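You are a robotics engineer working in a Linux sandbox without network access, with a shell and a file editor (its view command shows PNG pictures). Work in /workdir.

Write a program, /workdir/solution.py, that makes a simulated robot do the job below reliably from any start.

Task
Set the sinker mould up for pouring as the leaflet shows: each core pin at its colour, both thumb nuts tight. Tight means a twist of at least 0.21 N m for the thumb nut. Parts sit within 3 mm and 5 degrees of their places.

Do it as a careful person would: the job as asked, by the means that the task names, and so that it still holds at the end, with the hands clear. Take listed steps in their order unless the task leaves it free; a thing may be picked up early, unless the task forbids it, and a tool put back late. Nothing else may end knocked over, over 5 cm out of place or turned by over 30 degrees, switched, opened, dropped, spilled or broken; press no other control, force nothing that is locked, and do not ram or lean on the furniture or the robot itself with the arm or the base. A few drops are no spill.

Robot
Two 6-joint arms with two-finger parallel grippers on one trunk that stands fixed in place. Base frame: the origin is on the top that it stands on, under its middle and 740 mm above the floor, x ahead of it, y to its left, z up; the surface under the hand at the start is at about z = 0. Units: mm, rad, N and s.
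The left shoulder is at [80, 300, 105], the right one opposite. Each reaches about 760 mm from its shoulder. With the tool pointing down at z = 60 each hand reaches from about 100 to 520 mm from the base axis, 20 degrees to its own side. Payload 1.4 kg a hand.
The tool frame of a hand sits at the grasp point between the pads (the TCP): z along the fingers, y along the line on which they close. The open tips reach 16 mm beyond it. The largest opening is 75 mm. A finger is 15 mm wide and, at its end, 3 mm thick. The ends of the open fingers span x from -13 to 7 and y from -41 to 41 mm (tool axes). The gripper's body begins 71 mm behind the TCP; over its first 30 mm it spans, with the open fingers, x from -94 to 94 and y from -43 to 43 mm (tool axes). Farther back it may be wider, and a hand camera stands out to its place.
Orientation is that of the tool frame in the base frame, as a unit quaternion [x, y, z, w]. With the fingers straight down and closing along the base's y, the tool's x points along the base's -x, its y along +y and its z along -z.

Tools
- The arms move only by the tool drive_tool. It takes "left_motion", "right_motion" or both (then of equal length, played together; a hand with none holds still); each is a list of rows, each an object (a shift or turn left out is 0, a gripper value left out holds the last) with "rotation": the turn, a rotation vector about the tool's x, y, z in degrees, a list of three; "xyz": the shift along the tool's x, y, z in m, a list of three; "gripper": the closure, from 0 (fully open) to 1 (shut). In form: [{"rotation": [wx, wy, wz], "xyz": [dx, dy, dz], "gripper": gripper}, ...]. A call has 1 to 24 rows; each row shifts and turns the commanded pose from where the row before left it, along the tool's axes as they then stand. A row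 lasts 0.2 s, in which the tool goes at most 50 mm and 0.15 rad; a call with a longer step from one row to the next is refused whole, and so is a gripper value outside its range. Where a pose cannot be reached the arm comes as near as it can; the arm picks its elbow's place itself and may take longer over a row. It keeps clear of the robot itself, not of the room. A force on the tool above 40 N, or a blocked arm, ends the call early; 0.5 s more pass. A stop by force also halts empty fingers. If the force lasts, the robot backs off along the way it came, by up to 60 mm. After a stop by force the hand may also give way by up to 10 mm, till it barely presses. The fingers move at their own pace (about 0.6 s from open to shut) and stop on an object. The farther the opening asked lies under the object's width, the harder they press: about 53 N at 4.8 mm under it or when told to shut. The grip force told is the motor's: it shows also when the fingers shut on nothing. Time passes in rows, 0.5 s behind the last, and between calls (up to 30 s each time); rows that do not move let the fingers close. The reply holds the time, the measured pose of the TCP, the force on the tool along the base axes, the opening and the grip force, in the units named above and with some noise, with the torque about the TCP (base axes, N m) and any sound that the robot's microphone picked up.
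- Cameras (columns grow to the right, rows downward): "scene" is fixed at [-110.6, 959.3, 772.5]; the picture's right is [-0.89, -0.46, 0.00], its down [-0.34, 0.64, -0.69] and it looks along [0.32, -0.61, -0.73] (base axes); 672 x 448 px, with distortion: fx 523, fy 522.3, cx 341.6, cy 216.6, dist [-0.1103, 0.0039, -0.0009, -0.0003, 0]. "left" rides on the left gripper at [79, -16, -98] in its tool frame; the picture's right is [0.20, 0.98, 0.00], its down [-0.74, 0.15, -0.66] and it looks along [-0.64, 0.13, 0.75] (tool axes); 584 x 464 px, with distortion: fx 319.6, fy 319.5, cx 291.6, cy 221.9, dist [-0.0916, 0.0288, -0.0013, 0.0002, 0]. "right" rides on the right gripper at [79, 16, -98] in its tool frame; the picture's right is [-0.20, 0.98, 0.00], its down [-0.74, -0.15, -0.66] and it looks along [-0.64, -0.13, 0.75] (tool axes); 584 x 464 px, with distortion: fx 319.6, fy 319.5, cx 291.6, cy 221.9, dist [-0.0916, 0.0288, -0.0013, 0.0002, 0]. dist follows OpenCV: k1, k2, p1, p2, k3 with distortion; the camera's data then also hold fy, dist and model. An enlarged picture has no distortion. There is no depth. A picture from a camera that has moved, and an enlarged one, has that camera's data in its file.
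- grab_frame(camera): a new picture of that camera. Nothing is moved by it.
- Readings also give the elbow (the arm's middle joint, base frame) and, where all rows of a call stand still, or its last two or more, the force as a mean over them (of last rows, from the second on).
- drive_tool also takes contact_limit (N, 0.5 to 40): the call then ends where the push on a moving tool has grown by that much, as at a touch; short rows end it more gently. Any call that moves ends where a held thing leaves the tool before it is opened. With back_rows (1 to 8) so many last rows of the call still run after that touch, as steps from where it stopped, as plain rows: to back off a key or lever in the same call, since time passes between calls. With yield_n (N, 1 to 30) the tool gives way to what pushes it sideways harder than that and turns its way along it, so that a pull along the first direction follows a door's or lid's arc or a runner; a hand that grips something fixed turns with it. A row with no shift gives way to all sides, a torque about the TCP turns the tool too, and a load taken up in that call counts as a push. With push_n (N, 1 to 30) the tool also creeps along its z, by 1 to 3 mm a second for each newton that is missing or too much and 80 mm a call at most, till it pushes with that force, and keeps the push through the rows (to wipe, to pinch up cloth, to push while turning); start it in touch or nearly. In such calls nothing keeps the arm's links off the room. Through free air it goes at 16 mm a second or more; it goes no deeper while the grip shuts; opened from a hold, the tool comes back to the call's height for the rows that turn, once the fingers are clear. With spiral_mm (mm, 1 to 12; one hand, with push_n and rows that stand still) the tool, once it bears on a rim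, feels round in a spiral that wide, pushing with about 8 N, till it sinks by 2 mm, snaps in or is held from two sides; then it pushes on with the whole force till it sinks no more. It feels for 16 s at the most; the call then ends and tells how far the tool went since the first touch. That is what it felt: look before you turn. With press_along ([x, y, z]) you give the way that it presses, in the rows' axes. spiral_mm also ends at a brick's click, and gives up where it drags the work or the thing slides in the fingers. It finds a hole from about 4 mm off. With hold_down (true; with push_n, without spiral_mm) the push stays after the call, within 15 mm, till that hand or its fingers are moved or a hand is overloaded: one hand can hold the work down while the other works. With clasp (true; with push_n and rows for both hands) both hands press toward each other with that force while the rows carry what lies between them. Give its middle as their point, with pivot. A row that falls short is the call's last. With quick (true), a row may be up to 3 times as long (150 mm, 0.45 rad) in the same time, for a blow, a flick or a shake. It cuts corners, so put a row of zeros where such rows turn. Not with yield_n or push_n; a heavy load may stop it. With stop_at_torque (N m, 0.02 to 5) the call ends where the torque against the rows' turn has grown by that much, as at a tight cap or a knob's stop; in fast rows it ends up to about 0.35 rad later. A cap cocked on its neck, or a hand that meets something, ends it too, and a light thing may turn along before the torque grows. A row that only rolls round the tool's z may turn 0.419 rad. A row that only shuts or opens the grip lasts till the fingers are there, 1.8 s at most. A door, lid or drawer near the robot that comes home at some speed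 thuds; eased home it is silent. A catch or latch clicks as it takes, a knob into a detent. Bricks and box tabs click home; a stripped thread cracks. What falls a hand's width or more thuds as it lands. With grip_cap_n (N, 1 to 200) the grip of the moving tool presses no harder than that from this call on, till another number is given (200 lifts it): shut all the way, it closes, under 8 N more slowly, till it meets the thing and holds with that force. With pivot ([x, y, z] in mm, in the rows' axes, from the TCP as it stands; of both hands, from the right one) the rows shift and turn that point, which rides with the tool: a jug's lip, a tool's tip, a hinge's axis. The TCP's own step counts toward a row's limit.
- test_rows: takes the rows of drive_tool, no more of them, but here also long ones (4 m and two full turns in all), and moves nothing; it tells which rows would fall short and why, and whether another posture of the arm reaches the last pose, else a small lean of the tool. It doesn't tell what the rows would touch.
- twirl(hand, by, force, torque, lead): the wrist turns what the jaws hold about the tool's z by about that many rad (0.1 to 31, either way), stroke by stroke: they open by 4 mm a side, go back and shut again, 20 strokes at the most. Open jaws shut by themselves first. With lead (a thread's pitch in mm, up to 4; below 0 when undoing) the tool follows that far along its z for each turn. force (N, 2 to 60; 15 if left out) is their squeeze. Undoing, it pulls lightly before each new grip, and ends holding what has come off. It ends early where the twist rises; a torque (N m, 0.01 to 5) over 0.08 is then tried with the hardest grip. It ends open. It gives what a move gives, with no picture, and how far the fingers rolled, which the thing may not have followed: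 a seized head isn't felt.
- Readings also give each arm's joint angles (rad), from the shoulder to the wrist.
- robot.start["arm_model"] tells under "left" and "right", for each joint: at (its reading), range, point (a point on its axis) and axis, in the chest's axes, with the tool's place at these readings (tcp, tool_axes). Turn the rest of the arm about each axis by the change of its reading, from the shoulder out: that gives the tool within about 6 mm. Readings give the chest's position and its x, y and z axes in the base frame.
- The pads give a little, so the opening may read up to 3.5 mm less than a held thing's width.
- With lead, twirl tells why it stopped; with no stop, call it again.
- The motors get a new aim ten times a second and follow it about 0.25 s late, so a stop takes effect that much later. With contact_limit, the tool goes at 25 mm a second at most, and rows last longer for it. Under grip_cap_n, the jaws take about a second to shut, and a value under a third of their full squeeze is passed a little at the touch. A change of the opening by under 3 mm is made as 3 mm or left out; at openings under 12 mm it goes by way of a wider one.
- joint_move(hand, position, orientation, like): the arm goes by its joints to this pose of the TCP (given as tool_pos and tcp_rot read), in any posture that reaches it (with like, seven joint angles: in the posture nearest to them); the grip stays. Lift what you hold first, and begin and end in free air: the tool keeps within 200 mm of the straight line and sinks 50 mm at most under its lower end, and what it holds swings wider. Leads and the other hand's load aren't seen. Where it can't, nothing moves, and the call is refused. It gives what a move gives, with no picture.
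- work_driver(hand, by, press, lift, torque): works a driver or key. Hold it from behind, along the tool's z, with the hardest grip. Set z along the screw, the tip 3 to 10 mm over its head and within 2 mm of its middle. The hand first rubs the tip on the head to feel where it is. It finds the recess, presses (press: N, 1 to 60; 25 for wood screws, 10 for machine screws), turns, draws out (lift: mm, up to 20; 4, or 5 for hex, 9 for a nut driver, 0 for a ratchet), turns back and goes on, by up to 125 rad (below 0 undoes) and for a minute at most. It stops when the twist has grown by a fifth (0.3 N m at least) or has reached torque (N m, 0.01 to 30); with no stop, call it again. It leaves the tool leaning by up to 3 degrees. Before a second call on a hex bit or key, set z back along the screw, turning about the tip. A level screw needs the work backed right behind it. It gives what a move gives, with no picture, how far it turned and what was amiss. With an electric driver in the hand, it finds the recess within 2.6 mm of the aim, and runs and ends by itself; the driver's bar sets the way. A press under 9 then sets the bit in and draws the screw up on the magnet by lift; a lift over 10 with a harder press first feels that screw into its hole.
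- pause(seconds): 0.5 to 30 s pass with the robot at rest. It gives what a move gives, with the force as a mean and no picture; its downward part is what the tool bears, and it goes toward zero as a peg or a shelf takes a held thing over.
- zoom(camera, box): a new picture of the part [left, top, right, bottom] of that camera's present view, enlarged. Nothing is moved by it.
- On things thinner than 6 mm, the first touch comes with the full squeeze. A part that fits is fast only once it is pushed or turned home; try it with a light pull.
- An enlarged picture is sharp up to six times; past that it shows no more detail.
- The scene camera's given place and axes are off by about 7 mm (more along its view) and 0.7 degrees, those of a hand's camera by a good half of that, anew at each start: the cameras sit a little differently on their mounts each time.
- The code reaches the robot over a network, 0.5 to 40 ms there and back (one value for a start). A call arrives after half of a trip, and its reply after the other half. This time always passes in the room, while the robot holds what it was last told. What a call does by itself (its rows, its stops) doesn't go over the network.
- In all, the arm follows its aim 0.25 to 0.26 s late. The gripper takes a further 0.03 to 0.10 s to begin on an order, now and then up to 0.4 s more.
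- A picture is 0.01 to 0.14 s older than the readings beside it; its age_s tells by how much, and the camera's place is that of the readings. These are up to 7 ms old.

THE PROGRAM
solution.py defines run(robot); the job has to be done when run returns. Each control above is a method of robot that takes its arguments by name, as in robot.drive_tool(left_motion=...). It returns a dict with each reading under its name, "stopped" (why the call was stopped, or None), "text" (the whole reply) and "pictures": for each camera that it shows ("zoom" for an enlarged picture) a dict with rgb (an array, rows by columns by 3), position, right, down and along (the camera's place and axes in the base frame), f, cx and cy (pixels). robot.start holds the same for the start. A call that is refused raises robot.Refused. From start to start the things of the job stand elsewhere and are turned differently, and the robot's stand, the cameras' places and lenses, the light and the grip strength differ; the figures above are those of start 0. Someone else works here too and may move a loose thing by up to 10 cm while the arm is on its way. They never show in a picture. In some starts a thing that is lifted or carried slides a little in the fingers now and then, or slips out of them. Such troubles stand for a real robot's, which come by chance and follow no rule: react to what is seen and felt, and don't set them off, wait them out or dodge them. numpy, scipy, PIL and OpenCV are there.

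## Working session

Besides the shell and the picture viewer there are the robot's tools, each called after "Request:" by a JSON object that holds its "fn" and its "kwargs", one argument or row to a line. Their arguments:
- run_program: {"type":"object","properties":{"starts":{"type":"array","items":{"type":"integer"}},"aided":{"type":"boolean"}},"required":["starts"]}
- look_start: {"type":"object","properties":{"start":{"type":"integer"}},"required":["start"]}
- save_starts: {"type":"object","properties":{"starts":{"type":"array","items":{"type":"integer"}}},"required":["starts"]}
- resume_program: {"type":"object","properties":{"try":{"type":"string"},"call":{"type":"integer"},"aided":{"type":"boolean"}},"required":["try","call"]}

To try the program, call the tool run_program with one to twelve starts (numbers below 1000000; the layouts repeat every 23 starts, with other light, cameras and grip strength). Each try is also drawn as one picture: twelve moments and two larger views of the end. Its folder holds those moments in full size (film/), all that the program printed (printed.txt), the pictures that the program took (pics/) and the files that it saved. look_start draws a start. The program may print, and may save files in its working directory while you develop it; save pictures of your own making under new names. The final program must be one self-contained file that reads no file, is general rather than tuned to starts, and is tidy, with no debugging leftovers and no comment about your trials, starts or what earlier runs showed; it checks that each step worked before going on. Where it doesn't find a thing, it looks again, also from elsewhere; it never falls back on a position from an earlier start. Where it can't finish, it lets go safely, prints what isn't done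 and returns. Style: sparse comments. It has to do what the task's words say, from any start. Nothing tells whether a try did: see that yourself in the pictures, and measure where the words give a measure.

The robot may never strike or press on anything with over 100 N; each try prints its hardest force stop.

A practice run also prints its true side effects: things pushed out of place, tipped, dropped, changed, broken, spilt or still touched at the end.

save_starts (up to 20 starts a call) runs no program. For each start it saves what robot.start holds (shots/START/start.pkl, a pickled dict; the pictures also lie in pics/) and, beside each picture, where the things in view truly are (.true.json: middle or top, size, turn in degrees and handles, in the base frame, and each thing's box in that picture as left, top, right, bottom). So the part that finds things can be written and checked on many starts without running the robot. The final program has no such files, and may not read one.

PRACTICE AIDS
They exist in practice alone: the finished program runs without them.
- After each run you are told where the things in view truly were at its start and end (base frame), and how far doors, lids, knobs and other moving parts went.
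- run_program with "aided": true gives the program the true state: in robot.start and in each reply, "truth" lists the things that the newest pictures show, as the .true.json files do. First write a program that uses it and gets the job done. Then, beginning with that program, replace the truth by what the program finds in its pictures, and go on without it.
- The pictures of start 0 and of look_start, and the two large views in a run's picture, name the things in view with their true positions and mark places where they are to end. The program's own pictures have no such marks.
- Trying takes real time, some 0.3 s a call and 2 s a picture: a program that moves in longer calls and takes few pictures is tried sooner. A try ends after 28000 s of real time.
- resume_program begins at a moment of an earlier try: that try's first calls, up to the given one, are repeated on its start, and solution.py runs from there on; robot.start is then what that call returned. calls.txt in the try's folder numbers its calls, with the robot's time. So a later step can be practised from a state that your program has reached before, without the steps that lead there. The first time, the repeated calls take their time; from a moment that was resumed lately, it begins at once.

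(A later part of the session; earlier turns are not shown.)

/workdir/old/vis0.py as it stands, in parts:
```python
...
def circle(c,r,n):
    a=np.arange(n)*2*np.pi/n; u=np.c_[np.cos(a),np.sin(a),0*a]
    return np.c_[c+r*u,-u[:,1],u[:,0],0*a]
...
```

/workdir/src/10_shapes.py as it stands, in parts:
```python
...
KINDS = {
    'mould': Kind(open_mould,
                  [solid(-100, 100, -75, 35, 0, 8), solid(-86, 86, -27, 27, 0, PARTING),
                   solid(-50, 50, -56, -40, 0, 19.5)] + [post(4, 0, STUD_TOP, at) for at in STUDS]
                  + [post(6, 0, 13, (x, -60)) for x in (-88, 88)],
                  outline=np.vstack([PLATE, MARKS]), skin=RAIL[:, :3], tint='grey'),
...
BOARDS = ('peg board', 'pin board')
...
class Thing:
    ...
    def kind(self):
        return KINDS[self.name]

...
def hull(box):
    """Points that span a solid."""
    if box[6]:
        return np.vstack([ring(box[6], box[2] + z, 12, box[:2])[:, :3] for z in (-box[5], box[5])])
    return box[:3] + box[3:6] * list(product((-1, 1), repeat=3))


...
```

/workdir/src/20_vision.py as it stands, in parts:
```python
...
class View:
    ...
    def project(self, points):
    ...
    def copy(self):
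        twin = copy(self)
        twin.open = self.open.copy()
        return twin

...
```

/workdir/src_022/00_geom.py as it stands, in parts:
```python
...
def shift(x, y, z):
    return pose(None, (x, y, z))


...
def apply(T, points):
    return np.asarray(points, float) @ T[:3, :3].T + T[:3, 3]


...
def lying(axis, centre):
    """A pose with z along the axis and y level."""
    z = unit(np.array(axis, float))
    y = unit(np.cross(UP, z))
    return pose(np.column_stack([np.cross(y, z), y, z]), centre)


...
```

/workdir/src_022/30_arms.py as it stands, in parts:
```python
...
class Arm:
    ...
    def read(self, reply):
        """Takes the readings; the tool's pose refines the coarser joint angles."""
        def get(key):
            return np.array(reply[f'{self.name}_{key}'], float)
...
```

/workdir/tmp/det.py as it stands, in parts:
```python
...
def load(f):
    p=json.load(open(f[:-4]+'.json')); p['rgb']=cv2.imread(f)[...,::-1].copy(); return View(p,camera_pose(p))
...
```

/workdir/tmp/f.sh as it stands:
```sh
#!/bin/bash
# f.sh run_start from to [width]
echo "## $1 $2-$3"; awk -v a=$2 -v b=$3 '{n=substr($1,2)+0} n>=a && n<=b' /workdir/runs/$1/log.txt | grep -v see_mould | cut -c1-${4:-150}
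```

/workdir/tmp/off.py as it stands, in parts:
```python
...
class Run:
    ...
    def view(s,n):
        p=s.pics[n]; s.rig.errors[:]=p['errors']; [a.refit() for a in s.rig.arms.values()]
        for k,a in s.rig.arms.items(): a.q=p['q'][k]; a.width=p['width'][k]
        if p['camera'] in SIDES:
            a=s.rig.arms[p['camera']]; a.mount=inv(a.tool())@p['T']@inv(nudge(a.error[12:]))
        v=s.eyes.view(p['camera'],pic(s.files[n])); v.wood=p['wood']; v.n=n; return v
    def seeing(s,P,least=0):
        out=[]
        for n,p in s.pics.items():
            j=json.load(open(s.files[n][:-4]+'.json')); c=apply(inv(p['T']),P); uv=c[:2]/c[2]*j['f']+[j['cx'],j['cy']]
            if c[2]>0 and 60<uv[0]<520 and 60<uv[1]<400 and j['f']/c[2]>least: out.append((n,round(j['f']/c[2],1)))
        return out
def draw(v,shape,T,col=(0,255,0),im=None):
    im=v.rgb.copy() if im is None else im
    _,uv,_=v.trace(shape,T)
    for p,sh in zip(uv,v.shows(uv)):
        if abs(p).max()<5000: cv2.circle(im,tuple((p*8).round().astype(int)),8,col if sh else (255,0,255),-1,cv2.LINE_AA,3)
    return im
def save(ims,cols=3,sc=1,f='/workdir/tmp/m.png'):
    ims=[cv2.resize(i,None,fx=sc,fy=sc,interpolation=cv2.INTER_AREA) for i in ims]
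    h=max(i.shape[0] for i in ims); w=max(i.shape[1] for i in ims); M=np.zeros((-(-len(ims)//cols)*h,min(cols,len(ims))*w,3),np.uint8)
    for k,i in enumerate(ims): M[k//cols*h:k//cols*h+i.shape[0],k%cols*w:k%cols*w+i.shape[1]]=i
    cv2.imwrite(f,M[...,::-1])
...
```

```bash
cd /workdir; tmp/f.sh 023_start29 525 590 200 | grep -vE "examine left (yellow|dowel|nut)"; tmp/f.sh 023_start30 149 185 200;  tmp/f.sh 023_start30 330 385 200
```

```text
## 023_start29 525-590
[525 654s]   press z 50.16 miss [-0.25  0.14  0.08] 5 F [1.2, -0.3, -1.8]
[531 659s] placed top 0.81 [ 0.12 -0.64  0.02 -0.34 -0.09 -0.1 ]
[531 659s] DONE
[531 659s] ===== ['spacer', 'spacer']
[531 659s] plan spacer[213.8  26.    5. ] z[ 0.01 -0.01  1.  ] s0.60 [-72.  -6.  47.] left 0.72 slack 0 grasp [ 0.  0. 18.  0.] z [-0.01  0.01 -1.  ] q [0.96 0.36 1.83 0.95 1.54 0.74] stop None
[533 670s] go left [211.  25.  62.] [0.97 0.31 1.72 1.11 1.54 0.74] err [-2.8 -1.1 -0.8]
[534 670s] examine left spacer[213.8  26.    5. ] z[ 0.01 -0.01  1.  ] s0.60 -> spacer[210.6  25.5  11.7] z[0. 0. 1.] s0.54
[536 674s]   glide z 41.65 miss [-1.35 -0.25  5.52] ()  F [0.2, 0.9, 2.3]
[538 678s]   glide z 41.65 miss [-1.24 -0.37  5.18] ()  F [0.7, 0.7, 6.1]
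[540 682s]   glide z 41.65 miss [-1.2  -0.25  5.07] ()  F [-0.1, 2.0, 7.3]
[541 682s] examine left spacer[210.6  25.5  11.7] z[0. 0. 1.] s0.60 -> spacer[210.1  26.2  11.5] z[ 0.01 -0.    1.  ] s0.71
[543 686s]   glide z 24.46 miss [-0.99 -1.19 20.68] (0.1,)  F [0.5, 4.7, 18.6]
[543 686s] TROUBLE in install the fingers do not get down to the spacer
[543 686s] MISHAP free_hands
[552 696s] ===== ['spacer', 'spacer']
[552 696s] plan spacer[210.1  26.2  11.5] z[ 0.01 -0.    1.  ] s0.71 [-72.  -6.  47.] left 0.79 slack 0 grasp [ 0.  0. 18.  0.] z [-0.01  0.   -1.  ] q [0.93 0.27 1.92 0.94 1.54 1.23] stop None
[555 706s] go left [211.  27.  69.] [0.93 0.23 1.79 1.12 1.54 1.23] err [ 0.4  0.7 -0.1]
[556 706s] examine left spacer[210.1  26.2  11.5] z[ 0.01 -0.    1.  ] s0.71 -> spacer[215.9  26.2   5. ] z[ 0. -0.  1.] s0.57
[558 710s]   glide z 35.00 miss [-3.42  0.7  11.96] ()  F [-0.4, 2.5, 6.8]
[560 714s]   glide z 35.00 miss [-3.48  0.5  11.47] ()  F [-1.5, 3.4, 11.7]
[562 718s]   glide z 35.00 miss [-3.36  0.67 11.05] ()  F [-1.9, 3.6, 12.8]
[563 718s] examine left spacer[215.9  26.2   5. ] z[ 0. -0.  1.] s0.71 -> spacer[214.   25.1   5. ] z[-0. -0.  1.] s0.63
[565 722s]   glide z 18.00 miss [-2.03  1.55 25.91] (0.1,)  F [-1.1, 7.0, 25.6]
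[565 722s] TROUBLE in install the fingers do not get down to the spacer
[565 722s] MISHAP free_hands
[574 732s] ===== ['spacer', 'spacer']
[574 732s] plan spacer[304.9 182.3   5. ] z[0. 0. 1.] s0.91 [72. -6. 47.] left 0.88 slack 0 grasp [ 0.  0. 18.  0.] z [-0. -0. -1.] q [0.28 0.07 2.19 0.87 1.55 1.62] stop None
[576 742s] go left [303. 187.  47.] [0.28 0.03 2.1  1.03 1.58 1.64] err [ -2.3   4.9 -16. ]
[577 742s] examine left spacer[304.9 182.3   5. ] z[0. 0. 1.] s0.91 -> spacer[306.2 182.1   5. ] z[-0. -0.  1.] s0.82
[579 746s]   glide z 35.04 miss [ -4.6    5.13 -15.81] ()  F [-0.3, -0.4, -0.7]
[581 750s]   glide z 35.04 miss [-1.63  1.38 -3.62] ()  F [1.7, 0.6, 0.0]
[583 754s]   glide z 35.04 miss [-0.2   0.17 -1.21] ()  F [0.6, -0.5, 0.2]
[584 754s] examine left spacer[306.2 182.1   5. ] z[-0. -0.  1.] s0.91 -> spacer[306.2 181.7   5. ] z[-0.01  0.    1.  ] s0.78
[586 758s]   glide z 18.04 miss [0.45 0.14 0.33] (0.1,)  F [0.1, 0.3, -0.2]
[589 762s] load 0.87 w 18.80 [ 1.04  0.1  11.85] [-0.002, -0.001, -1.0]
## 023_start30 149-185
[149 204s] placed dowel 0.90 [-0.2  -0.31 -0.27  0.13 -0.03 -0.  ]
[149 204s] DONE
[149 204s] ===== ['dowel']
[149 204s] plan dowel[140.9 356.6  14. ] z[-0.01  0.01  1.  ] s0.90 [-54.  13.  27.] left 6.35 slack 0 grasp [  9. -20.  18.   0.] z [-0.16 -0.3  -0.94] q [-0.83 -0.11  2.42  1.14  1.56  0.21] stop No
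[151 207s] go left [151. 375.  79.] [-0.84 -0.12  2.23  1.34  1.57  0.2 ] err [0.2 0.9 1. ]
[152 207s] examine left dowel[140.9 356.6  14. ] z[-0.01  0.01  1.  ] s0.90 -> dowel[137.5 358.1  14. ] z[0. 0. 1.] s0.85
[152 207s] plan dowel[137.5 358.1  14. ] z[0. 0. 1.] s0.90 [-54.  13.  27.] left 8.02 slack 0 grasp [  9. -20.  18.   0.] z [-0.3   0.17 -0.94] q [ 0.   -0.24  2.52  1.14  1.8  -0.49] stop None
[154 214s] go left [155. 347.  78.] [ 0.05 -0.25  2.33  1.34  1.79 -0.44] err [ 0.2 -0.7  0.5]
[155 214s] examine left dowel[137.5 358.1  14. ] z[0. 0. 1.] s0.90 -> dowel[137.7 358.3  14. ] z[ 0. -0.  1.] s0.87
[157 218s]   glide z 49.86 miss [-0.01  0.22  0.22] ()  F [-0.2, 0.5, -0.6]
[158 218s] examine left dowel[137.7 358.3  14. ] z[ 0. -0.  1.] s0.90 -> dowel[137.6 358.5  14. ] z[ 0. -0.  1.] s0.88
[160 222s]   glide z 32.85 miss [ 0.98 -0.51  5.25] (0.1,)  F [0.3, 0.1, 0.1]
[160 222s] TROUBLE in install the fingers do not get down to the dowel
[160 222s] MISHAP free_hands
[163 226s] ===== ['dowel']
[163 226s] plan dowel[137.6 358.5  14. ] z[ 0. -0.  1.] s0.90 [-54.  13.  27.] left 8.40 slack 0 grasp [  9. -30.  18.   0.] z [-0.36 -0.35 -0.87] q [-0.71  0.11  2.33  1.2   1.61  0.08] stop None
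[165 231s] go left [162. 381.  81.] [-0.72  0.1   2.1   1.42  1.6   0.05] err [2.  0.9 4. ]
[166 231s] examine left dowel[137.6 358.5  14. ] z[ 0. -0.  1.] s0.90 -> dowel[137.6 357.9  14. ] z[0. 0. 1.] s0.95
[168 235s]   glide z 49.07 miss [1.21 0.17 3.49] ()  F [0.3, -0.4, -0.3]
[170 239s]   glide z 49.07 miss [0.33 0.16 0.96] ()  F [-0.5, 0.0, -0.3]
[171 239s] examine left dowel[137.6 357.9  14. ] z[0. 0. 1.] s0.95 -> dowel[137.3 357.7  14. ] z[0.01 0.   1.  ] s0.92
[173 243s]   glide z 32.05 miss [0.97 0.54 0.47] (0.1,)  F [0.2, 0.0, 0.2]
[176 246s] load 0.88 w 8.60 [-4.09  0.23 19.08] [0.506, -0.004, -0.863]
[182 257s] go left [298. 411.  88.] [-0.05  0.32  1.79  1.36  2.02 -0.74] err [ 1.3 -1.3  0.6]
[185 259s] load 0.94 w 8.60 [-3.92  0.26 18.85] [0.506, -0.007, -0.863]
## 023_start30 330-385
[335 472s] placed red 0.78 [ 0.32  0.13 -0.1   0.89  0.01  0.34]
[335 472s] DONE
[335 472s] ===== ['yellow']
[335 472s] plan yellow[ 97.9 614.9   6.5] z[ 0.2   0.98 -0.  ] s0.61 [  0. -45.  26.] left 6.00 slack 1 grasp [ 0. 90.  8.  0.] z [-0. -0. -1.] q [-1.44  0.38  1.78  0.94  1.65 -0.07] stop None
[337 477s] go left [ 98. 617.  64.] [-1.44  0.34  1.65  1.11  1.65 -0.06] err [-0.1  1.7  0.7]
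[338 477s] examine left yellow[ 97.9 614.9   6.5] z[ 0.2   0.98 -0.  ] s0.61 -> yellow[ 97.2 617.8   6.7] z[0.2  0.98 0.02] s0.69
[340 482s]   glide z 35.24 miss [0.56 0.32 0.97] ()  F [-0.9, -1.9, 0.5]
[341 482s] examine left yellow[ 97.2 617.8   6.7] z[0.2  0.98 0.02] s0.69 -> yellow[ 98.2 618.    6.7] z[0.2  0.98 0.02] s0.74
[343 487s]   glide z 18.24 miss [-0.46  0.19  6.18] (0.1,)  F [0.0, 0.0, 3.0]
[343 487s] TROUBLE in install the fingers do not get down to the yellow
[343 487s] MISHAP free_hands
[346 491s] ===== ['yellow']
[346 491s] plan yellow[ 98.2 618.    6.7] z[0.2  0.98 0.02] s0.74 [  0. -45.  26.] left 8.54 slack 1 grasp [ 0. 90.  8.  0.] z [ 0.    0.02 -1.  ] q [-1.44  0.37  1.79  0.92  1.64 -0.07] stop None
[348 494s] go left [ 97. 618.  63.] [-1.44  0.33  1.66  1.1   1.65 -0.06] err [-0.6  0.3  0. ]
[349 494s] examine left yellow[ 98.2 618.    6.7] z[0.2  0.98 0.02] s0.74 -> yellow[ 98.1 617.9   6.8] z[0.2  0.98 0.02] s0.73
[351 499s]   glide z 35.27 miss [-0.27 -0.02 -0.67] ()  F [-0.5, -1.0, -0.9]
[352 499s] examine left yellow[ 98.1 617.9   6.8] z[0.2  0.98 0.02] s0.74 -> yellow[ 97.9 618.    6.7] z[0.2  0.98 0.02] s0.74
[354 504s]   glide z 18.24 miss [-0.64  0.01  5.86] (0.1,)  F [-0.4, 0.6, 2.8]
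[354 504s] TROUBLE in install the fingers do not get down to the yellow
[354 504s] MISHAP free_hands
[357 508s] ===== ['yellow']
[357 508s] plan yellow[ 97.9 618.    6.7] z[0.2  0.98 0.02] s0.74 [  0. -45.  26.] left 11.28 slack 1 grasp [ 0. 90.  8.  0.] z [ 0.    0.02 -1.  ] q [-1.44  0.37  1.79  0.92  1.64 -0.07] stop None
[360 512s] go left [ 97. 616.  62.] [-1.44  0.32  1.67  1.09  1.64 -0.07] err [-0.9 -1.3 -0.9]
[361 512s] examine left yellow[ 97.9 618.    6.7] z[0.2  0.98 0.02] s0.74 -> yellow[ 97.7 618.1   6.7] z[0.2  0.98 0.02] s0.71
[363 517s]   glide z 35.25 miss [ 0.49 -0.4  -0.76] ()  F [-0.9, -0.6, 0.3]
[364 517s] examine left yellow[ 97.7 618.1   6.7] z[0.2  0.98 0.02] s0.74 -> yellow[ 97.8 617.8   6.7] z[0.2  0.98 0.02] s0.74
[366 522s]   glide z 18.23 miss [-0.73 -0.36  5.96] (0.1,)  F [0.4, 0.7, 2.8]
[366 522s] TROUBLE in install the fingers do not get down to the yellow
[366 522s] MISHAP free_hands
[369 526s] ===== ['yellow']
[369 526s] plan yellow[ 97.8 617.8   6.7] z[0.2  0.98 0.02] s0.74 [  0. -45.  26.] left 12.58 slack 1 grasp [ 68. 100.  18.   1.] z [ 0.04  0.19 -0.98] q [-1.43  0.45  1.65  0.81  1.63 -0.06] stop Non
[371 530s] go left [110. 681.  66.] [-1.43  0.41  1.53  0.97  1.63 -0.06] err [-0.8 -0.7  0.7]
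[372 530s] examine left yellow[ 97.8 617.8   6.7] z[0.2  0.98 0.02] s0.74 -> yellow[ 98.9 618.3   6.8] z[0.2  0.98 0.02] s0.74
[374 536s]   glide z 37.58 miss [-0.41 -0.19  0.42] ()  F [0.3, -1.3, -1.3]
[375 536s] examine left yellow[ 98.9 618.3   6.8] z[0.2  0.98 0.02] s0.74 -> yellow[ 97.9 618.6   6.7] z[0.2  0.98 0.02] s0.69
[377 540s]   glide z 20.57 miss [-0.75 -0.14  0.69] (0.1,)  F [0.1, 0.2, 0.1]
[380 544s] load 0.85 w 1.60 [67.65 -0.13 -0.25] [-0.982, 0.006, 0.188]
[384 548s] LAY yellow [ 80.  670.    6.5] [0.87 0.5  0.  ]
```

```bash
cd /workdir; cat > tmp/t.py <<'EOF'
exec(open('/workdir/tmp/off.py').read())
ims=[]
r=Run('runs/023_start29')
for n,p in ((534,(210.6,25.5,11.7)),(541,(210.1,26.2,11.5)),(563,(214,25.1,5))):
    v=r.view(n); ims.append(draw(v,KINDS['spacer'].shape,shift(*p)))
r=Run('runs/023_start30')
for n in (338,341,372):
    v=r.view(n); im=draw(v,KINDS['yellow'].shape,lying((.2,.98,.02),(98.2,618,6.7)))
    for t in r.things:
        if t.name in BOARDS: im=draw(v,t.kind.shape,t.T,(255,0,0),im); print(t.name,t.at,t.score)
    ims.append(im)
save(ims,3,.8)
EOF
python tmp/t.py; grep -E "have|-> spacer" runs/023_start29/log.txt | cut -c1-150 | head -30
```

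```text
peg board [320.32  77.27   0.  ] 0.8758777447522923
pin board [211.27 569.18   0.  ] 0.7692802034063015
peg board [320.32  77.27   0.  ] 0.8758777447522923
pin board [211.27 569.18   0.  ] 0.7692802034063015
peg board [320.32  77.27   0.  ] 0.8758777447522923
pin board [211.27 569.18   0.  ] 0.7692802034063015
[52 65s] examine left spacer[247.3 626.2   5. ] z[-0.  0.  1.] s0.47 -> spacer[247.5 625.6   5. ] z[0. 0. 1.] s0.29
[63 65s] examine left spacer[ 99.1 414.    5. ] z[0. 0. 1.] s0.88 -> spacer[ 98.9 414.    5. ] z[ 0. -0.  1.] s0.92
[69 65s] examine scene spacer[305.  182.3   4.9] z[-0.  0.  1.] s0.92 -> spacer[304.9 182.3   5. ] z[0. 0. 1.] s0.91
[81 65s] examine scene spacer[ 152.6 -118.6    5. ] z[ 0. -0.  1.] s0.61 -> spacer[ 155.3 -118.9    5. ] z[-0. -0.  1.] s0.46
[104 113s] examine left spacer[213.7  25.9   5.1] z[0.   0.01 1.  ] s0.63 -> spacer[213.8  26.    5. ] z[ 0.01 -0.01  1.  ] s0.60
[117 134s] examine left spacer[246.2 628.1   5.1] z[-0.  0.  1.] s0.61 -> spacer[244.6 606.6  18. ] z[-0.01  0.    1.  ] s0.36
[118 134s] examine left spacer[242.9 584.    5. ] z[0.   0.01 1.  ] s0.56 -> spacer[242.3 584.4   5. ] z[-0.    0.01  1.  ] s0.29
[121 134s] examine left spacer[246.2 628.5   5. ] z[-0.  0.  1.] s0.66 -> spacer[245.1 615.   13. ] z[0. 0. 1.] s0.35
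[127 134s] examine left spacer[243.3 583.8   5. ] z[-0.    0.01  1.  ] s0.55 -> spacer[241.4 584.3   5. ] z[0. 0. 1.] s0.28
[129 134s] examine left spacer[246.8 628.2   5. ] z[-0.  0.  1.] s0.62 -> spacer[244.8 606.6  18. ] z[-0.    0.01  1.  ] s0.36
[131 134s] examine left spacer[243.2 583.7   5. ] z[0.   0.01 1.  ] s0.55 -> spacer[240.  584.4   5. ] z[0. 0. 1.] s0.29
[137 134s] examine left spacer[243.5 583.6   5. ] z[0.   0.01 1.  ] s0.55 -> spacer[243.9 584.    5. ] z[-0.  0.  1.] s0.27
[140 134s] examine left spacer[246.6 628.2   5. ] z[0. 0. 1.] s0.65 -> spacer[245.1 606.6  18. ] z[-0.    0.01  1.  ] s0.36
[155 134s] examine scene spacer[ 152.6 -118.6    4.9] z[ 0. -0.  1.] s0.59 -> spacer[ 154.5 -119.     5. ] z[ 0. -0.  1.] s0.47
[174 190s] examine left spacer[185.1 105.6   5. ] z[ 0. -0.  1.] s0.50 -> spacer[186.2 104.6   5. ] z[ 0. -0.  1.] s0.30
[177 190s] examine left spacer[316.2  25.6   4.9] z[0.   0.01 1.  ] s0.57 -> spacer[318.3  22.4   5. ] z[-0.01  0.    1.  ] s0.00
[182 203s] have stand[0. 0. 0.] z[0. 0. 1.] s0.00
[182 203s] have foot[ 64.6 298.8  -3.8] z[-0.01  0.    1.  ] s0.00
[182 203s] have foot[  60. -300.    0.] z[0. 0. 1.] s0.00
[182 203s] have mould[231.2 411.3   0. ] z[0. 0. 1.] s0.00
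[182 203s] have top[337.5 389.9   8. ] z[0. 0. 1.] s0.86
[182 203s] have peg board[257.1 116.9   0. ] z[0. 0. 1.] s0.84
[182 203s] have pin board[264.1 595.7   0. ] z[0. 0. 1.] s0.79
[182 203s] have dowel[269.1 585.9  22. ] z[0. 0. 1.] s0.90
[182 203s] have dowel[250.  701.8  14. ] z[-0.  0.  1.] s0.87
[182 203s] have spacer[ 98.9 414.    5. ] z[ 0. -0.  1.] s0.92
[182 203s] have spacer[304.9 182.3   5. ] z[0. 0. 1.] s0.91
[182 203s] have nut[329.6 241.4   7.5] z[ 0. -0.  1.] s0.89
[182 203s] have nut[182.1 242.8   7.5] z[ 0.01 -0.    1.  ] s0.86
[182 203s] have red[ 34.8 455.2   7.5] z[-1.   -0.07 -0.01] s0.74
```

View /workdir/tmp/m.png

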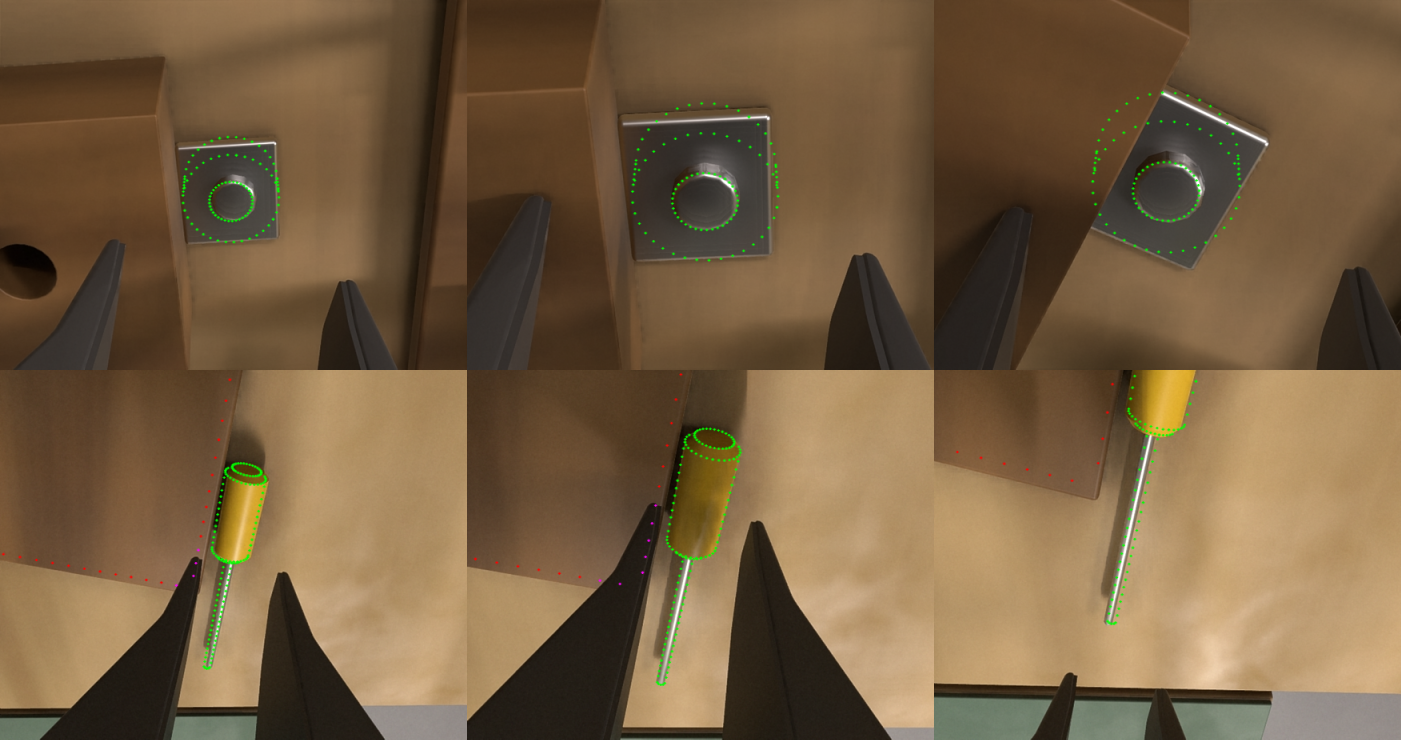

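```bash
cd /workdir; cat > tmp/t.py <<'EOF'
exec(open('/workdir/tmp/off.py').read())
ims=[]
r=Run('runs/023_start29')
S=r.seeing(np.array([213,60,10.]),0.5); print(S)
S=[s for s in S if s[1]<3.2]
for n,_ in S[::max(1,len(S)//6)][:6]:
    v=r.view(n); im=v.rgb.copy()
    for t in r.things:
        if t.name in BOARDS:
            im=draw(v,t.kind.shape,t.T,(255,0,0),im)
            for p in v.project(apply(t.T,hull(t.kind.solids[1]))): cv2.circle(im,tuple(int(x) for x in np.clip(p,-999,999)),2,(0,255,0),-1)
    ims.append(im)
save(ims,3,.7)
EOF
python tmp/t.py; python - <<'EOF'
import json,glob
for s in (6,7,20):
    f=glob.glob(f'/workdir/shots/{s}/**/*scene*.true.json',recursive=True)[0]
    j=json.load(open(f)); j=j if isinstance(j,list) else j.get('things',j)
    print(s,[(t['name'],t.get('middle',t.get('top')),t.get('size')) for t in j if not any(k in t['name'] for k in ('dowel','pin','spacer','nut'))])
EOF
```

```text
[(80, np.float64(1.4)), (81, np.float64(2.2)), (83, np.float64(2.3)), (84, np.float64(2.3)), (85, np.float64(2.3)), (101, np.float64(1.0)), (103, np.float64(1.9)), (110, np.float64(1.8)), (154, np.float64(1.4)), (155, np.float64(2.2)), (171, np.float64(0.9)), (176, np.float64(1.4)), (480, np.float64(0.9)), (482, np.float64(0.9)), (484, np.float64(0.9)), (534, np.float64(5.9)), (556, np.float64(5.3)), (626, np.float64(0.8)), (627, np.float64(1.7)), (708, np.float64(0.8)), (713, np.float64(0.8)), (728, np.float64(0.9)), (741, np.float64(0.9)), (754, np.float64(0.9)), (769, np.float64(0.9)), (795, np.float64(0.9))]
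6 [('mould top', None, [172.0, 54.0, 16.0]), ('sinker mould leaflet', None, [420.0, 193.0, 265.0]), ('red sight bead', None, [23.0, 22.0, 20.0]), ('lime antenna', None, [12.0, 11.0, 56.0]), ('balsa belly', None, [46.0, 44.0, 48.0]), ('black band', None, [46.0, 44.0, 9.0]), ('peg board', None, [80.0, 225.0, 34.0])]
7 [('mould top', None, [172.0, 54.0, 16.0]), ('red sight bead', None, [23.0, 22.0, 20.0]), ('large brass ring', None, [21.0, 20.0, 9.0]), ('sinker mould leaflet', None, [420.0, 193.0, 265.0]), ('orange crown', None, [46.0, 44.0, 30.0]), ('lime antenna', None, [12.0, 11.0, 56.0]), ('balsa belly', None, [46.0, 44.0, 48.0])]
20 [('mould top', None, [172.0, 54.0, 16.0]), ('red sight bead', None, [23.0, 22.0, 20.0]), ('large brass ring', None, [21.0, 20.0, 9.0]), ('sinker mould leaflet', None, [420.0, 193.0, 265.0]), ('black band', None, [46.0, 44.0, 9.0]), ('orange crown', None, [46.0, 44.0, 30.0]), ('small steel ring', None, [15.0, 14.0, 9.0]), ('balsa belly', None, [46.0, 44.0, 48.0])]
```

View /workdir/tmp/m.png

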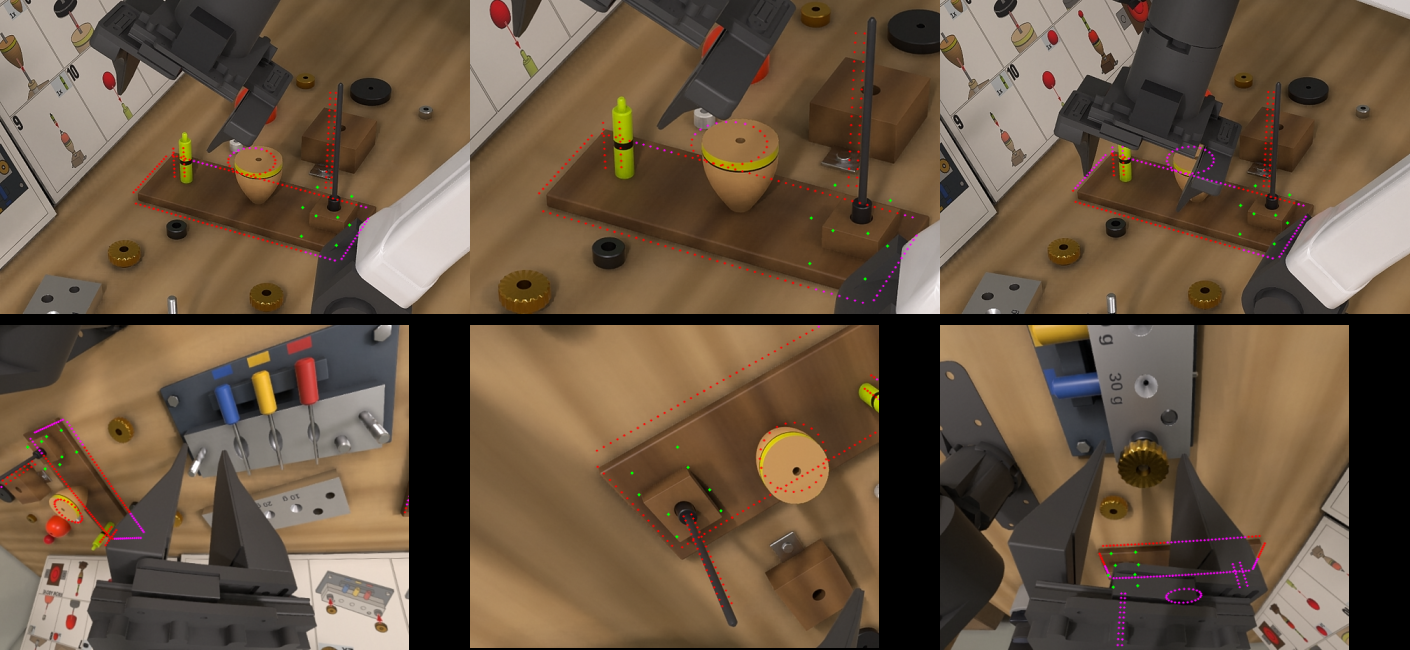

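```bash
cd /workdir; tmp/f.sh 023_start35 425 482 170 | grep -v "examine"; tmp/f.sh 023_start31 375 410 170 | grep -v "glide.*()"
```

```text
## 023_start35 425-482
[426 578s] load 0.64 w 11.80 [-8.74  0.49 11.98] [-0.999, 0.052, -0.014]
[429 582s]   glide z 41.70 miss [ 0.23  0.23 -0.49] ()  F [-0.5, 0.0, 0.2]
[436 587s] placed red 0.78 [ 4.5   0.21  0.62  3.43 -0.04 -0.74]
[436 587s] MISHAP free_hands
[442 594s] go left [195. 377. 117.] [-0.44 -0.16  2.03  1.48  1.42 -1.  ] err [0.7 0.5 0.6]
[444 594s] placed red 0.78 [ 4.52  0.53  0.3   3.72 -0.04 -0.75]
[444 594s] MISHAP free_hands
[446 598s] go left [175. 407. 109.] [-0.09 -0.29  2.26  1.48  1.89 -1.53] err [ 0.1 -1.1 -0.3]
[448 598s] placed red 0.83 [ 4.67  0.55 -0.16  2.04 -0.02 -0.76]
[448 598s] MISHAP free_hands
[450 602s] go left [194. 376. 115.] [-0.43 -0.16  2.04  1.48  1.42 -1.  ] err [-0.1 -0.3 -0.8]
[452 602s] placed red 0.74 [ 4.52  0.53  0.23  3.59 -0.03 -0.68]
[452 602s] MISHAP free_hands
[454 606s] go left [174. 407. 109.] [-0.09 -0.3   2.27  1.48  1.9  -1.54] err [-0.9 -1.1  0.2]
[456 606s] placed red 0.84 [ 4.63  0.57 -0.09  2.28 -0.02 -0.75]
[456 606s] MISHAP free_hands
[458 610s] go left [194. 378. 115.] [-0.43 -0.16  2.04  1.48  1.43 -1.  ] err [-0.1  1.2 -1.1]
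[458 610s] LOSE red[187.2 445.2  29.2] z[ 1.  0. -0.] s0.80
[460 613s] go left [118. 370. 154.] [-0.71 -0.81  2.16  1.48  1.55 -0.46] err [-2.2 -0.8 -1. ]
[478 613s] TROUBLE in install the red is not at its place
[478 613s] MISHAP free_hands
[478 613s] ===== ['red']
[478 613s] plan red[186.  440.1  27.2] z[ 1.   -0.01  0.07] s0.76 [-33. -45.  26.] left 3.63 slack 0 grasp [ 0. 90. 18.  0.] z [ 0.07  0.01 -1.  ] q [-0.71 -0.22  2.35  0
[480 633s] go left [184. 441.  82.] [-0.72 -0.25  2.2   1.14  1.54 -0.75] err [-1.5  0.7 -2. ]
## 023_start31 375-410
[382 503s] go left [277.  10.  67.] [ 1.16  0.16  1.98  0.85  1.86 -1.96] err [-1.3  0.2 -1.2]
[385 505s] load 0.68 w 11.90 [-0.61  0.48 12.24] [0.936, 0.001, 0.353]
[396 520s]   glide z 37.20 miss [-0.55 -0.45 -1.59] (0.05, 0.015) 1.50 F [0.1, -1.4, 1.8]
[397 520s] load 0.42 w 11.90 [-0.3   0.31 11.87] [0.938, -0.004, 0.345]
[404 524s] placed yellow 0.74 [ 0.32  0.38  0.53  1.4  -0.   -0.11]
[404 524s] TROUBLE in install the yellow does not sit right
[404 524s] MISHAP free_hands
[407 528s] ===== ['red', 'yellow', 'blue']
[407 528s] LOOK_FOR blue
[410 532s] go left [230. 153. 357.] [ 1.28 -0.51  1.56  1.47  2.14 -1.58] err [0.4 0.2 0.9]
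```

```bash
cd /workdir; tmp/f.sh 023_start43 268 700 190 | grep -vE "glide.*\(\)|examine [a-z]+ (dowel|spacer|nut|yellow|blue)| go " | head -70; tmp/f.sh 023_start33 505 560 190 | grep -vE "glide.*\(\)|examine [a-z]+ (dowel|spacer|nut|yellow|red)| go "
```

```text
## 023_start43 268-700
[273 366s]   glide z 37.43 miss [ 0.    0.41 -0.6 ] (0.05, 0.015) 1.50 F [0.1, 0.3, 1.6]
[274 366s] load 0.86 w 11.90 [ 0.07  0.27 11.31] [-0.987, -0.004, -0.162]
[281 371s] placed blue 0.48 [-0.12 -0.3  -0.11  0.5   0.    0.01]
[281 371s] MISHAP free_hands
[289 379s] placed blue 0.66 [-0.17 -0.6  -0.22  0.55 -0.   -0.16]
[289 379s] DONE
[289 379s] ===== ['red']
[289 379s] plan red[227.3 494.3  14.6] z[-0.61 -0.79 -0.  ] s0.83 [-33. -45.  26.] left 7.31 slack 0 grasp [  0. -90.  18.   0.] z [ 0.  0. -1.] q [-0.86  0.19  2.02  0.95  1.56  0.08] stop 
[292 384s] examine left red[227.3 494.3  14.6] z[-0.61 -0.79 -0.  ] s0.83 -> red[226.9 497.7  14.6] z[-0.6  -0.8  -0.01] s0.89
[295 389s] examine left red[226.9 497.7  14.6] z[-0.6  -0.8  -0.01] s0.89 -> red[226.8 497.7  14.6] z[-0.6  -0.8  -0.01] s0.89
[297 394s]   glide z 26.07 miss [ 0.33  0.07 -0.76] (0.1,)  F [0.8, 1.5, -0.5]
[300 398s] load 0.90 w 11.90 [ 0.24  0.4  11.46] [1.0, -0.004, -0.0]
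[302 400s] LAY red [170.  430.    6.5] [-0.5   0.87  0.  ]
[309 409s] load 0.77 w 11.90 [-0.08  0.38 11.76] [1.0, 0.007, 0.005]
[313 417s]   glide z 18.26 miss [-0.18 -1.17 -0.84] (0.05, 0.015, 1.5)  F [0.5, 0.6, 0.4]
[317 421s] plan red[170.  430.    6.5] z[-0.5   0.87  0.  ] s0.89 [-33. -45.  26.] left 0.74 slack 0 grasp [ 0. 90. 18.  0.] z [ 0.  0. -1.] q [-1.07 -0.23  2.45  0.93  1.56  1.04] stop None
[322 430s] examine left red[170.  430.    6.5] z[-0.5   0.87  0.  ] s0.89 -> red[167.8 429.5   6.8] z[-0.51  0.86  0.01] s0.62
[325 435s] examine left red[167.8 429.5   6.8] z[-0.51  0.86  0.01] s0.89 -> red[168.  429.7   6.7] z[-0.5   0.86  0.  ] s0.61
[327 440s]   glide z 18.16 miss [-0.25  0.17  0.65] (0.1,)  F [-0.6, -0.2, 0.1]
[330 444s] load 0.68 w 11.90 [-0.22  0.88 12.66] [-1.0, 0.028, -0.002]
[340 457s] load 0.82 w 11.90 [-0.07  0.47 12.45] [-1.0, 0.004, 0.001]
[346 465s]   glide z 38.04 miss [-1.05 -0.05 -0.51] (0.05, 0.015) 1.50 F [-3.0, -0.9, 0.5]
[347 465s] load 0.91 w 11.90 [ 0.05  0.4  12.29] [-1.0, 0.002, -0.003]
[354 469s] placed red 0.77 [-0.05 -1.56  0.12  0.82  0.    0.1 ]
[354 469s] TROUBLE in install the red does not sit right
[354 469s] MISHAP free_hands
[357 472s] ===== ['red']
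[357 472s] plan red[234.7 395.1  25.9] z[1.   0.   0.01] s0.89 [-33. -45.  26.] left 2.91 slack 0 grasp [ 0. 90. 18.  0.] z [ 0.01  0.   -1.  ] q [-0.41 -0.06  2.24  0.97  1.56 -0.39] stop N
[360 474s] examine left red[234.7 395.1  25.9] z[1.   0.   0.01] s0.89 -> red[238.1 396.2  18.8] z[ 0.96 -0.02  0.29] s0.48
[360 474s] plan red[238.1 396.2  18.8] z[ 0.96 -0.02  0.29] s0.89 [-33. -45.  26.] left 14.64 slack 1 grasp [68. 70. 18.  1.] z [-0.08  0.47 -0.88] q [-0.06  0.22  1.97  1.03  2.06  0.13] st
[363 481s] examine left red[238.1 396.2  18.8] z[ 0.96 -0.02  0.29] s0.89 -> red[237.2 404.    6.8] z[ 1.   -0.02  0.05] s0.74
[363 481s] LOSE red[237.2 404.    6.8] z[ 1.   -0.02  0.05] s0.89
[374 496s] examine left red[236.5 419.8   6.1] z[ 1.   -0.01  0.02] s0.45 -> red[235.6 407.2  15. ] z[ 1.   -0.04  0.04] s0.61
[374 496s] TROUBLE in choose there is no way to take the red
[374 496s] TROUBLE in install there is no way to take the red
[374 496s] MISHAP free_hands
[374 496s] ===== ['red']
[374 496s] LOSE red[235.6 407.2  15. ] z[ 1.   -0.04  0.04] s0.61
[395 528s] examine left red[235.8 421.    6. ] z[ 1.   -0.01  0.02] s0.45 -> red[235.2 408.5  14.8] z[ 1.   -0.05  0.04] s0.60
[411 528s] TROUBLE in choose there is no way to take the red
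[411 528s] TROUBLE in install there is no way to take the red
[411 528s] MISHAP free_hands
[411 528s] ===== ['red']
[411 528s] LOOK_FOR red
[519 661s] LOSE red[235.2 408.5  14.8] z[ 1.   -0.05  0.04] s0.60
[538 701s] examine left red[242.7 408.7   7.1] z[1.   0.03 0.01] s0.46 -> red[232.5 390.5  26.2] z[1.   0.01 0.01] s0.67
[538 701s] TROUBLE in choose there is no way to take the red
[538 701s] TROUBLE in install there is no way to take the red
[538 701s] MISHAP free_hands
[538 701s] ===== ['red']
[538 701s] plan red[232.5 390.5  26.2] z[1.   0.01 0.01] s0.67 [-33. -45.  26.] left 3.66 slack 0 grasp [ 0. 90. 18.  0.] z [ 0.01 -0.   -1.  ] q [-0.39 -0.07  2.24  0.98  1.56 -0.36] stop N
[541 707s] examine left red[232.5 390.5  26.2] z[1.   0.01 0.01] s0.67 -> red[234.6 395.5  26.2] z[1.   0.   0.01] s0.88
[544 712s] examine left red[234.6 395.5  26.2] z[1.   0.   0.01] s0.88 -> red[231.9 394.8  28.2] z[ 0.99 -0.01  0.14] s0.53
[546 719s]   glide z 39.61 miss [-0.96  0.04 -0.59] (0.1,)  F [-0.6, -0.2, 0.1]
[549 722s] load 0.39 w 11.60 [-2.95  0.07 10.38] [-0.998, 0.008, 0.056]
[556 728s] load 0.87 w 11.60 [-4.67  0.51 14.58] [-0.992, 0.012, 0.123]
[573 753s]   glide z 39.55 miss [-0.11  0.3  -0.6 ] (0.05, 0.015) 1.50 F [1.0, 0.1, 1.0]
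[574 753s] load 0.89 w 11.60 [-4.68  0.62 14.59] [-0.993, 0.016, 0.116]
[576 753s] load 0.89 w 11.60 [-4.71  0.64 14.62] [-0.993, 0.016, 0.114]
[582 761s]   glide z 39.60 miss [-0.97  0.46 -0.89] (0.05, 0.015) 1.50 F [-0.7, -1.1, 1.0]
[583 761s] load 0.90 w 11.60 [-4.68  0.62 14.49] [-0.995, 0.015, 0.103]
[585 761s] load 0.92 w 11.60 [-4.66  0.58 14.41] [-0.995, 0.014, 0.101]
[598 780s]   glide z 39.36 miss [-0.23  0.02 -0.35] (0.05, 0.015) 1.50 F [0.2, 0.7, 1.7]
[599 780s] load 0.93 w 11.60 [-4.66  0.56 14.38] [-0.995, 0.013, 0.1]
[601 780s] load 0.92 w 11.60 [-4.65  0.57 14.38] [-0.995, 0.013, 0.1]
[614 798s]   glide z 39.37 miss [-0.39  0.56 -0.44] (0.05, 0.015) 1.50 F [-0.9, -0.1, 0.3]
[615 798s] load 0.92 w 11.60 [-4.66  0.61 14.37] [-0.995, 0.015, 0.096]
[617 798s] load 0.93 w 11.60 [-4.68  0.61 14.41] [-0.995, 0.016, 0.095]
[625 809s]   glide z 39.70 miss [-0.65 -0.15  0.13] (0.05, 0.015) 1.50 F [-1.2, 0.9, 0.9]
## 023_start33 505-560
[518 713s]   glide z 36.45 miss [ 0.25  0.48 -0.42] (0.05, 0.015) 1.50 F [0.5, 0.8, 0.8]
[519 713s] load 0.50 w 11.80 [-0.2  -0.2  10.84] [-0.984, 0.003, 0.179]
[526 718s] placed yellow 0.73 [-0.54 -0.43  0.17  0.56 -0.   -0.12]
[526 718s] DONE
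[526 718s] ===== ['blue']
[526 718s] plan blue[244.9 257.9   6.6] z[-0.96 -0.28 -0.01] s0.88 [ 33. -45.  26.] left 12.10 slack 1 grasp [ 68. -90.  18.   1.] z [ 0.01  0.   -1.  ] q [ 0.32 -0.38  2.55  0.91  1.56  0.5
[530 725s] examine left blue[244.9 257.9   6.6] z[-0.96 -0.28 -0.01] s0.88 -> blue[245.4 253.4   7.7] z[-0.96 -0.29 -0.07] s0.79
[530 725s] LOSE blue[245.4 253.4   7.7] z[-0.96 -0.29 -0.07] s0.88
[537 742s] examine left blue[239.3 255.1   9.1] z[-0.97 -0.25 -0.05] s0.79 -> blue[238.5 251.7  14.5] z[-0.96 -0.28 -0.01] s0.76
[538 742s] TROUBLE in choose there is no way to take the blue
[538 742s] TROUBLE in install there is no way to take the blue
[538 742s] MISHAP free_hands
[538 742s] ===== ['blue']
[538 742s] plan blue[238.5 251.7  14.5] z[-0.96 -0.28 -0.01] s0.76 [ 33. -45.  26.] left 7.28 slack 0 grasp [   0. -110.   18.    0.] z [-0.25 -0.33 -0.91] q [-0.06  0.16  2.2   1.03  1.25  
[543 754s] examine left blue[238.5 251.7  14.5] z[-0.96 -0.28 -0.01] s0.76 -> blue[237.8 251.5  16.2] z[-0.95 -0.31 -0.08] s0.44
[546 760s] examine left blue[237.8 251.5  16.2] z[-0.95 -0.31 -0.08] s0.76 -> blue[238.  251.1  14.9] z[-0.95 -0.3   0.01] s0.51
[548 765s]   glide z 25.31 miss [-0.42 -0.66 -0.23] (0.1,)  F [-0.4, -0.2, 0.1]
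[551 768s] load 0.55 w 12.60 [ 0.27 -0.77 10.68] [0.938, -0.011, 0.348]
```

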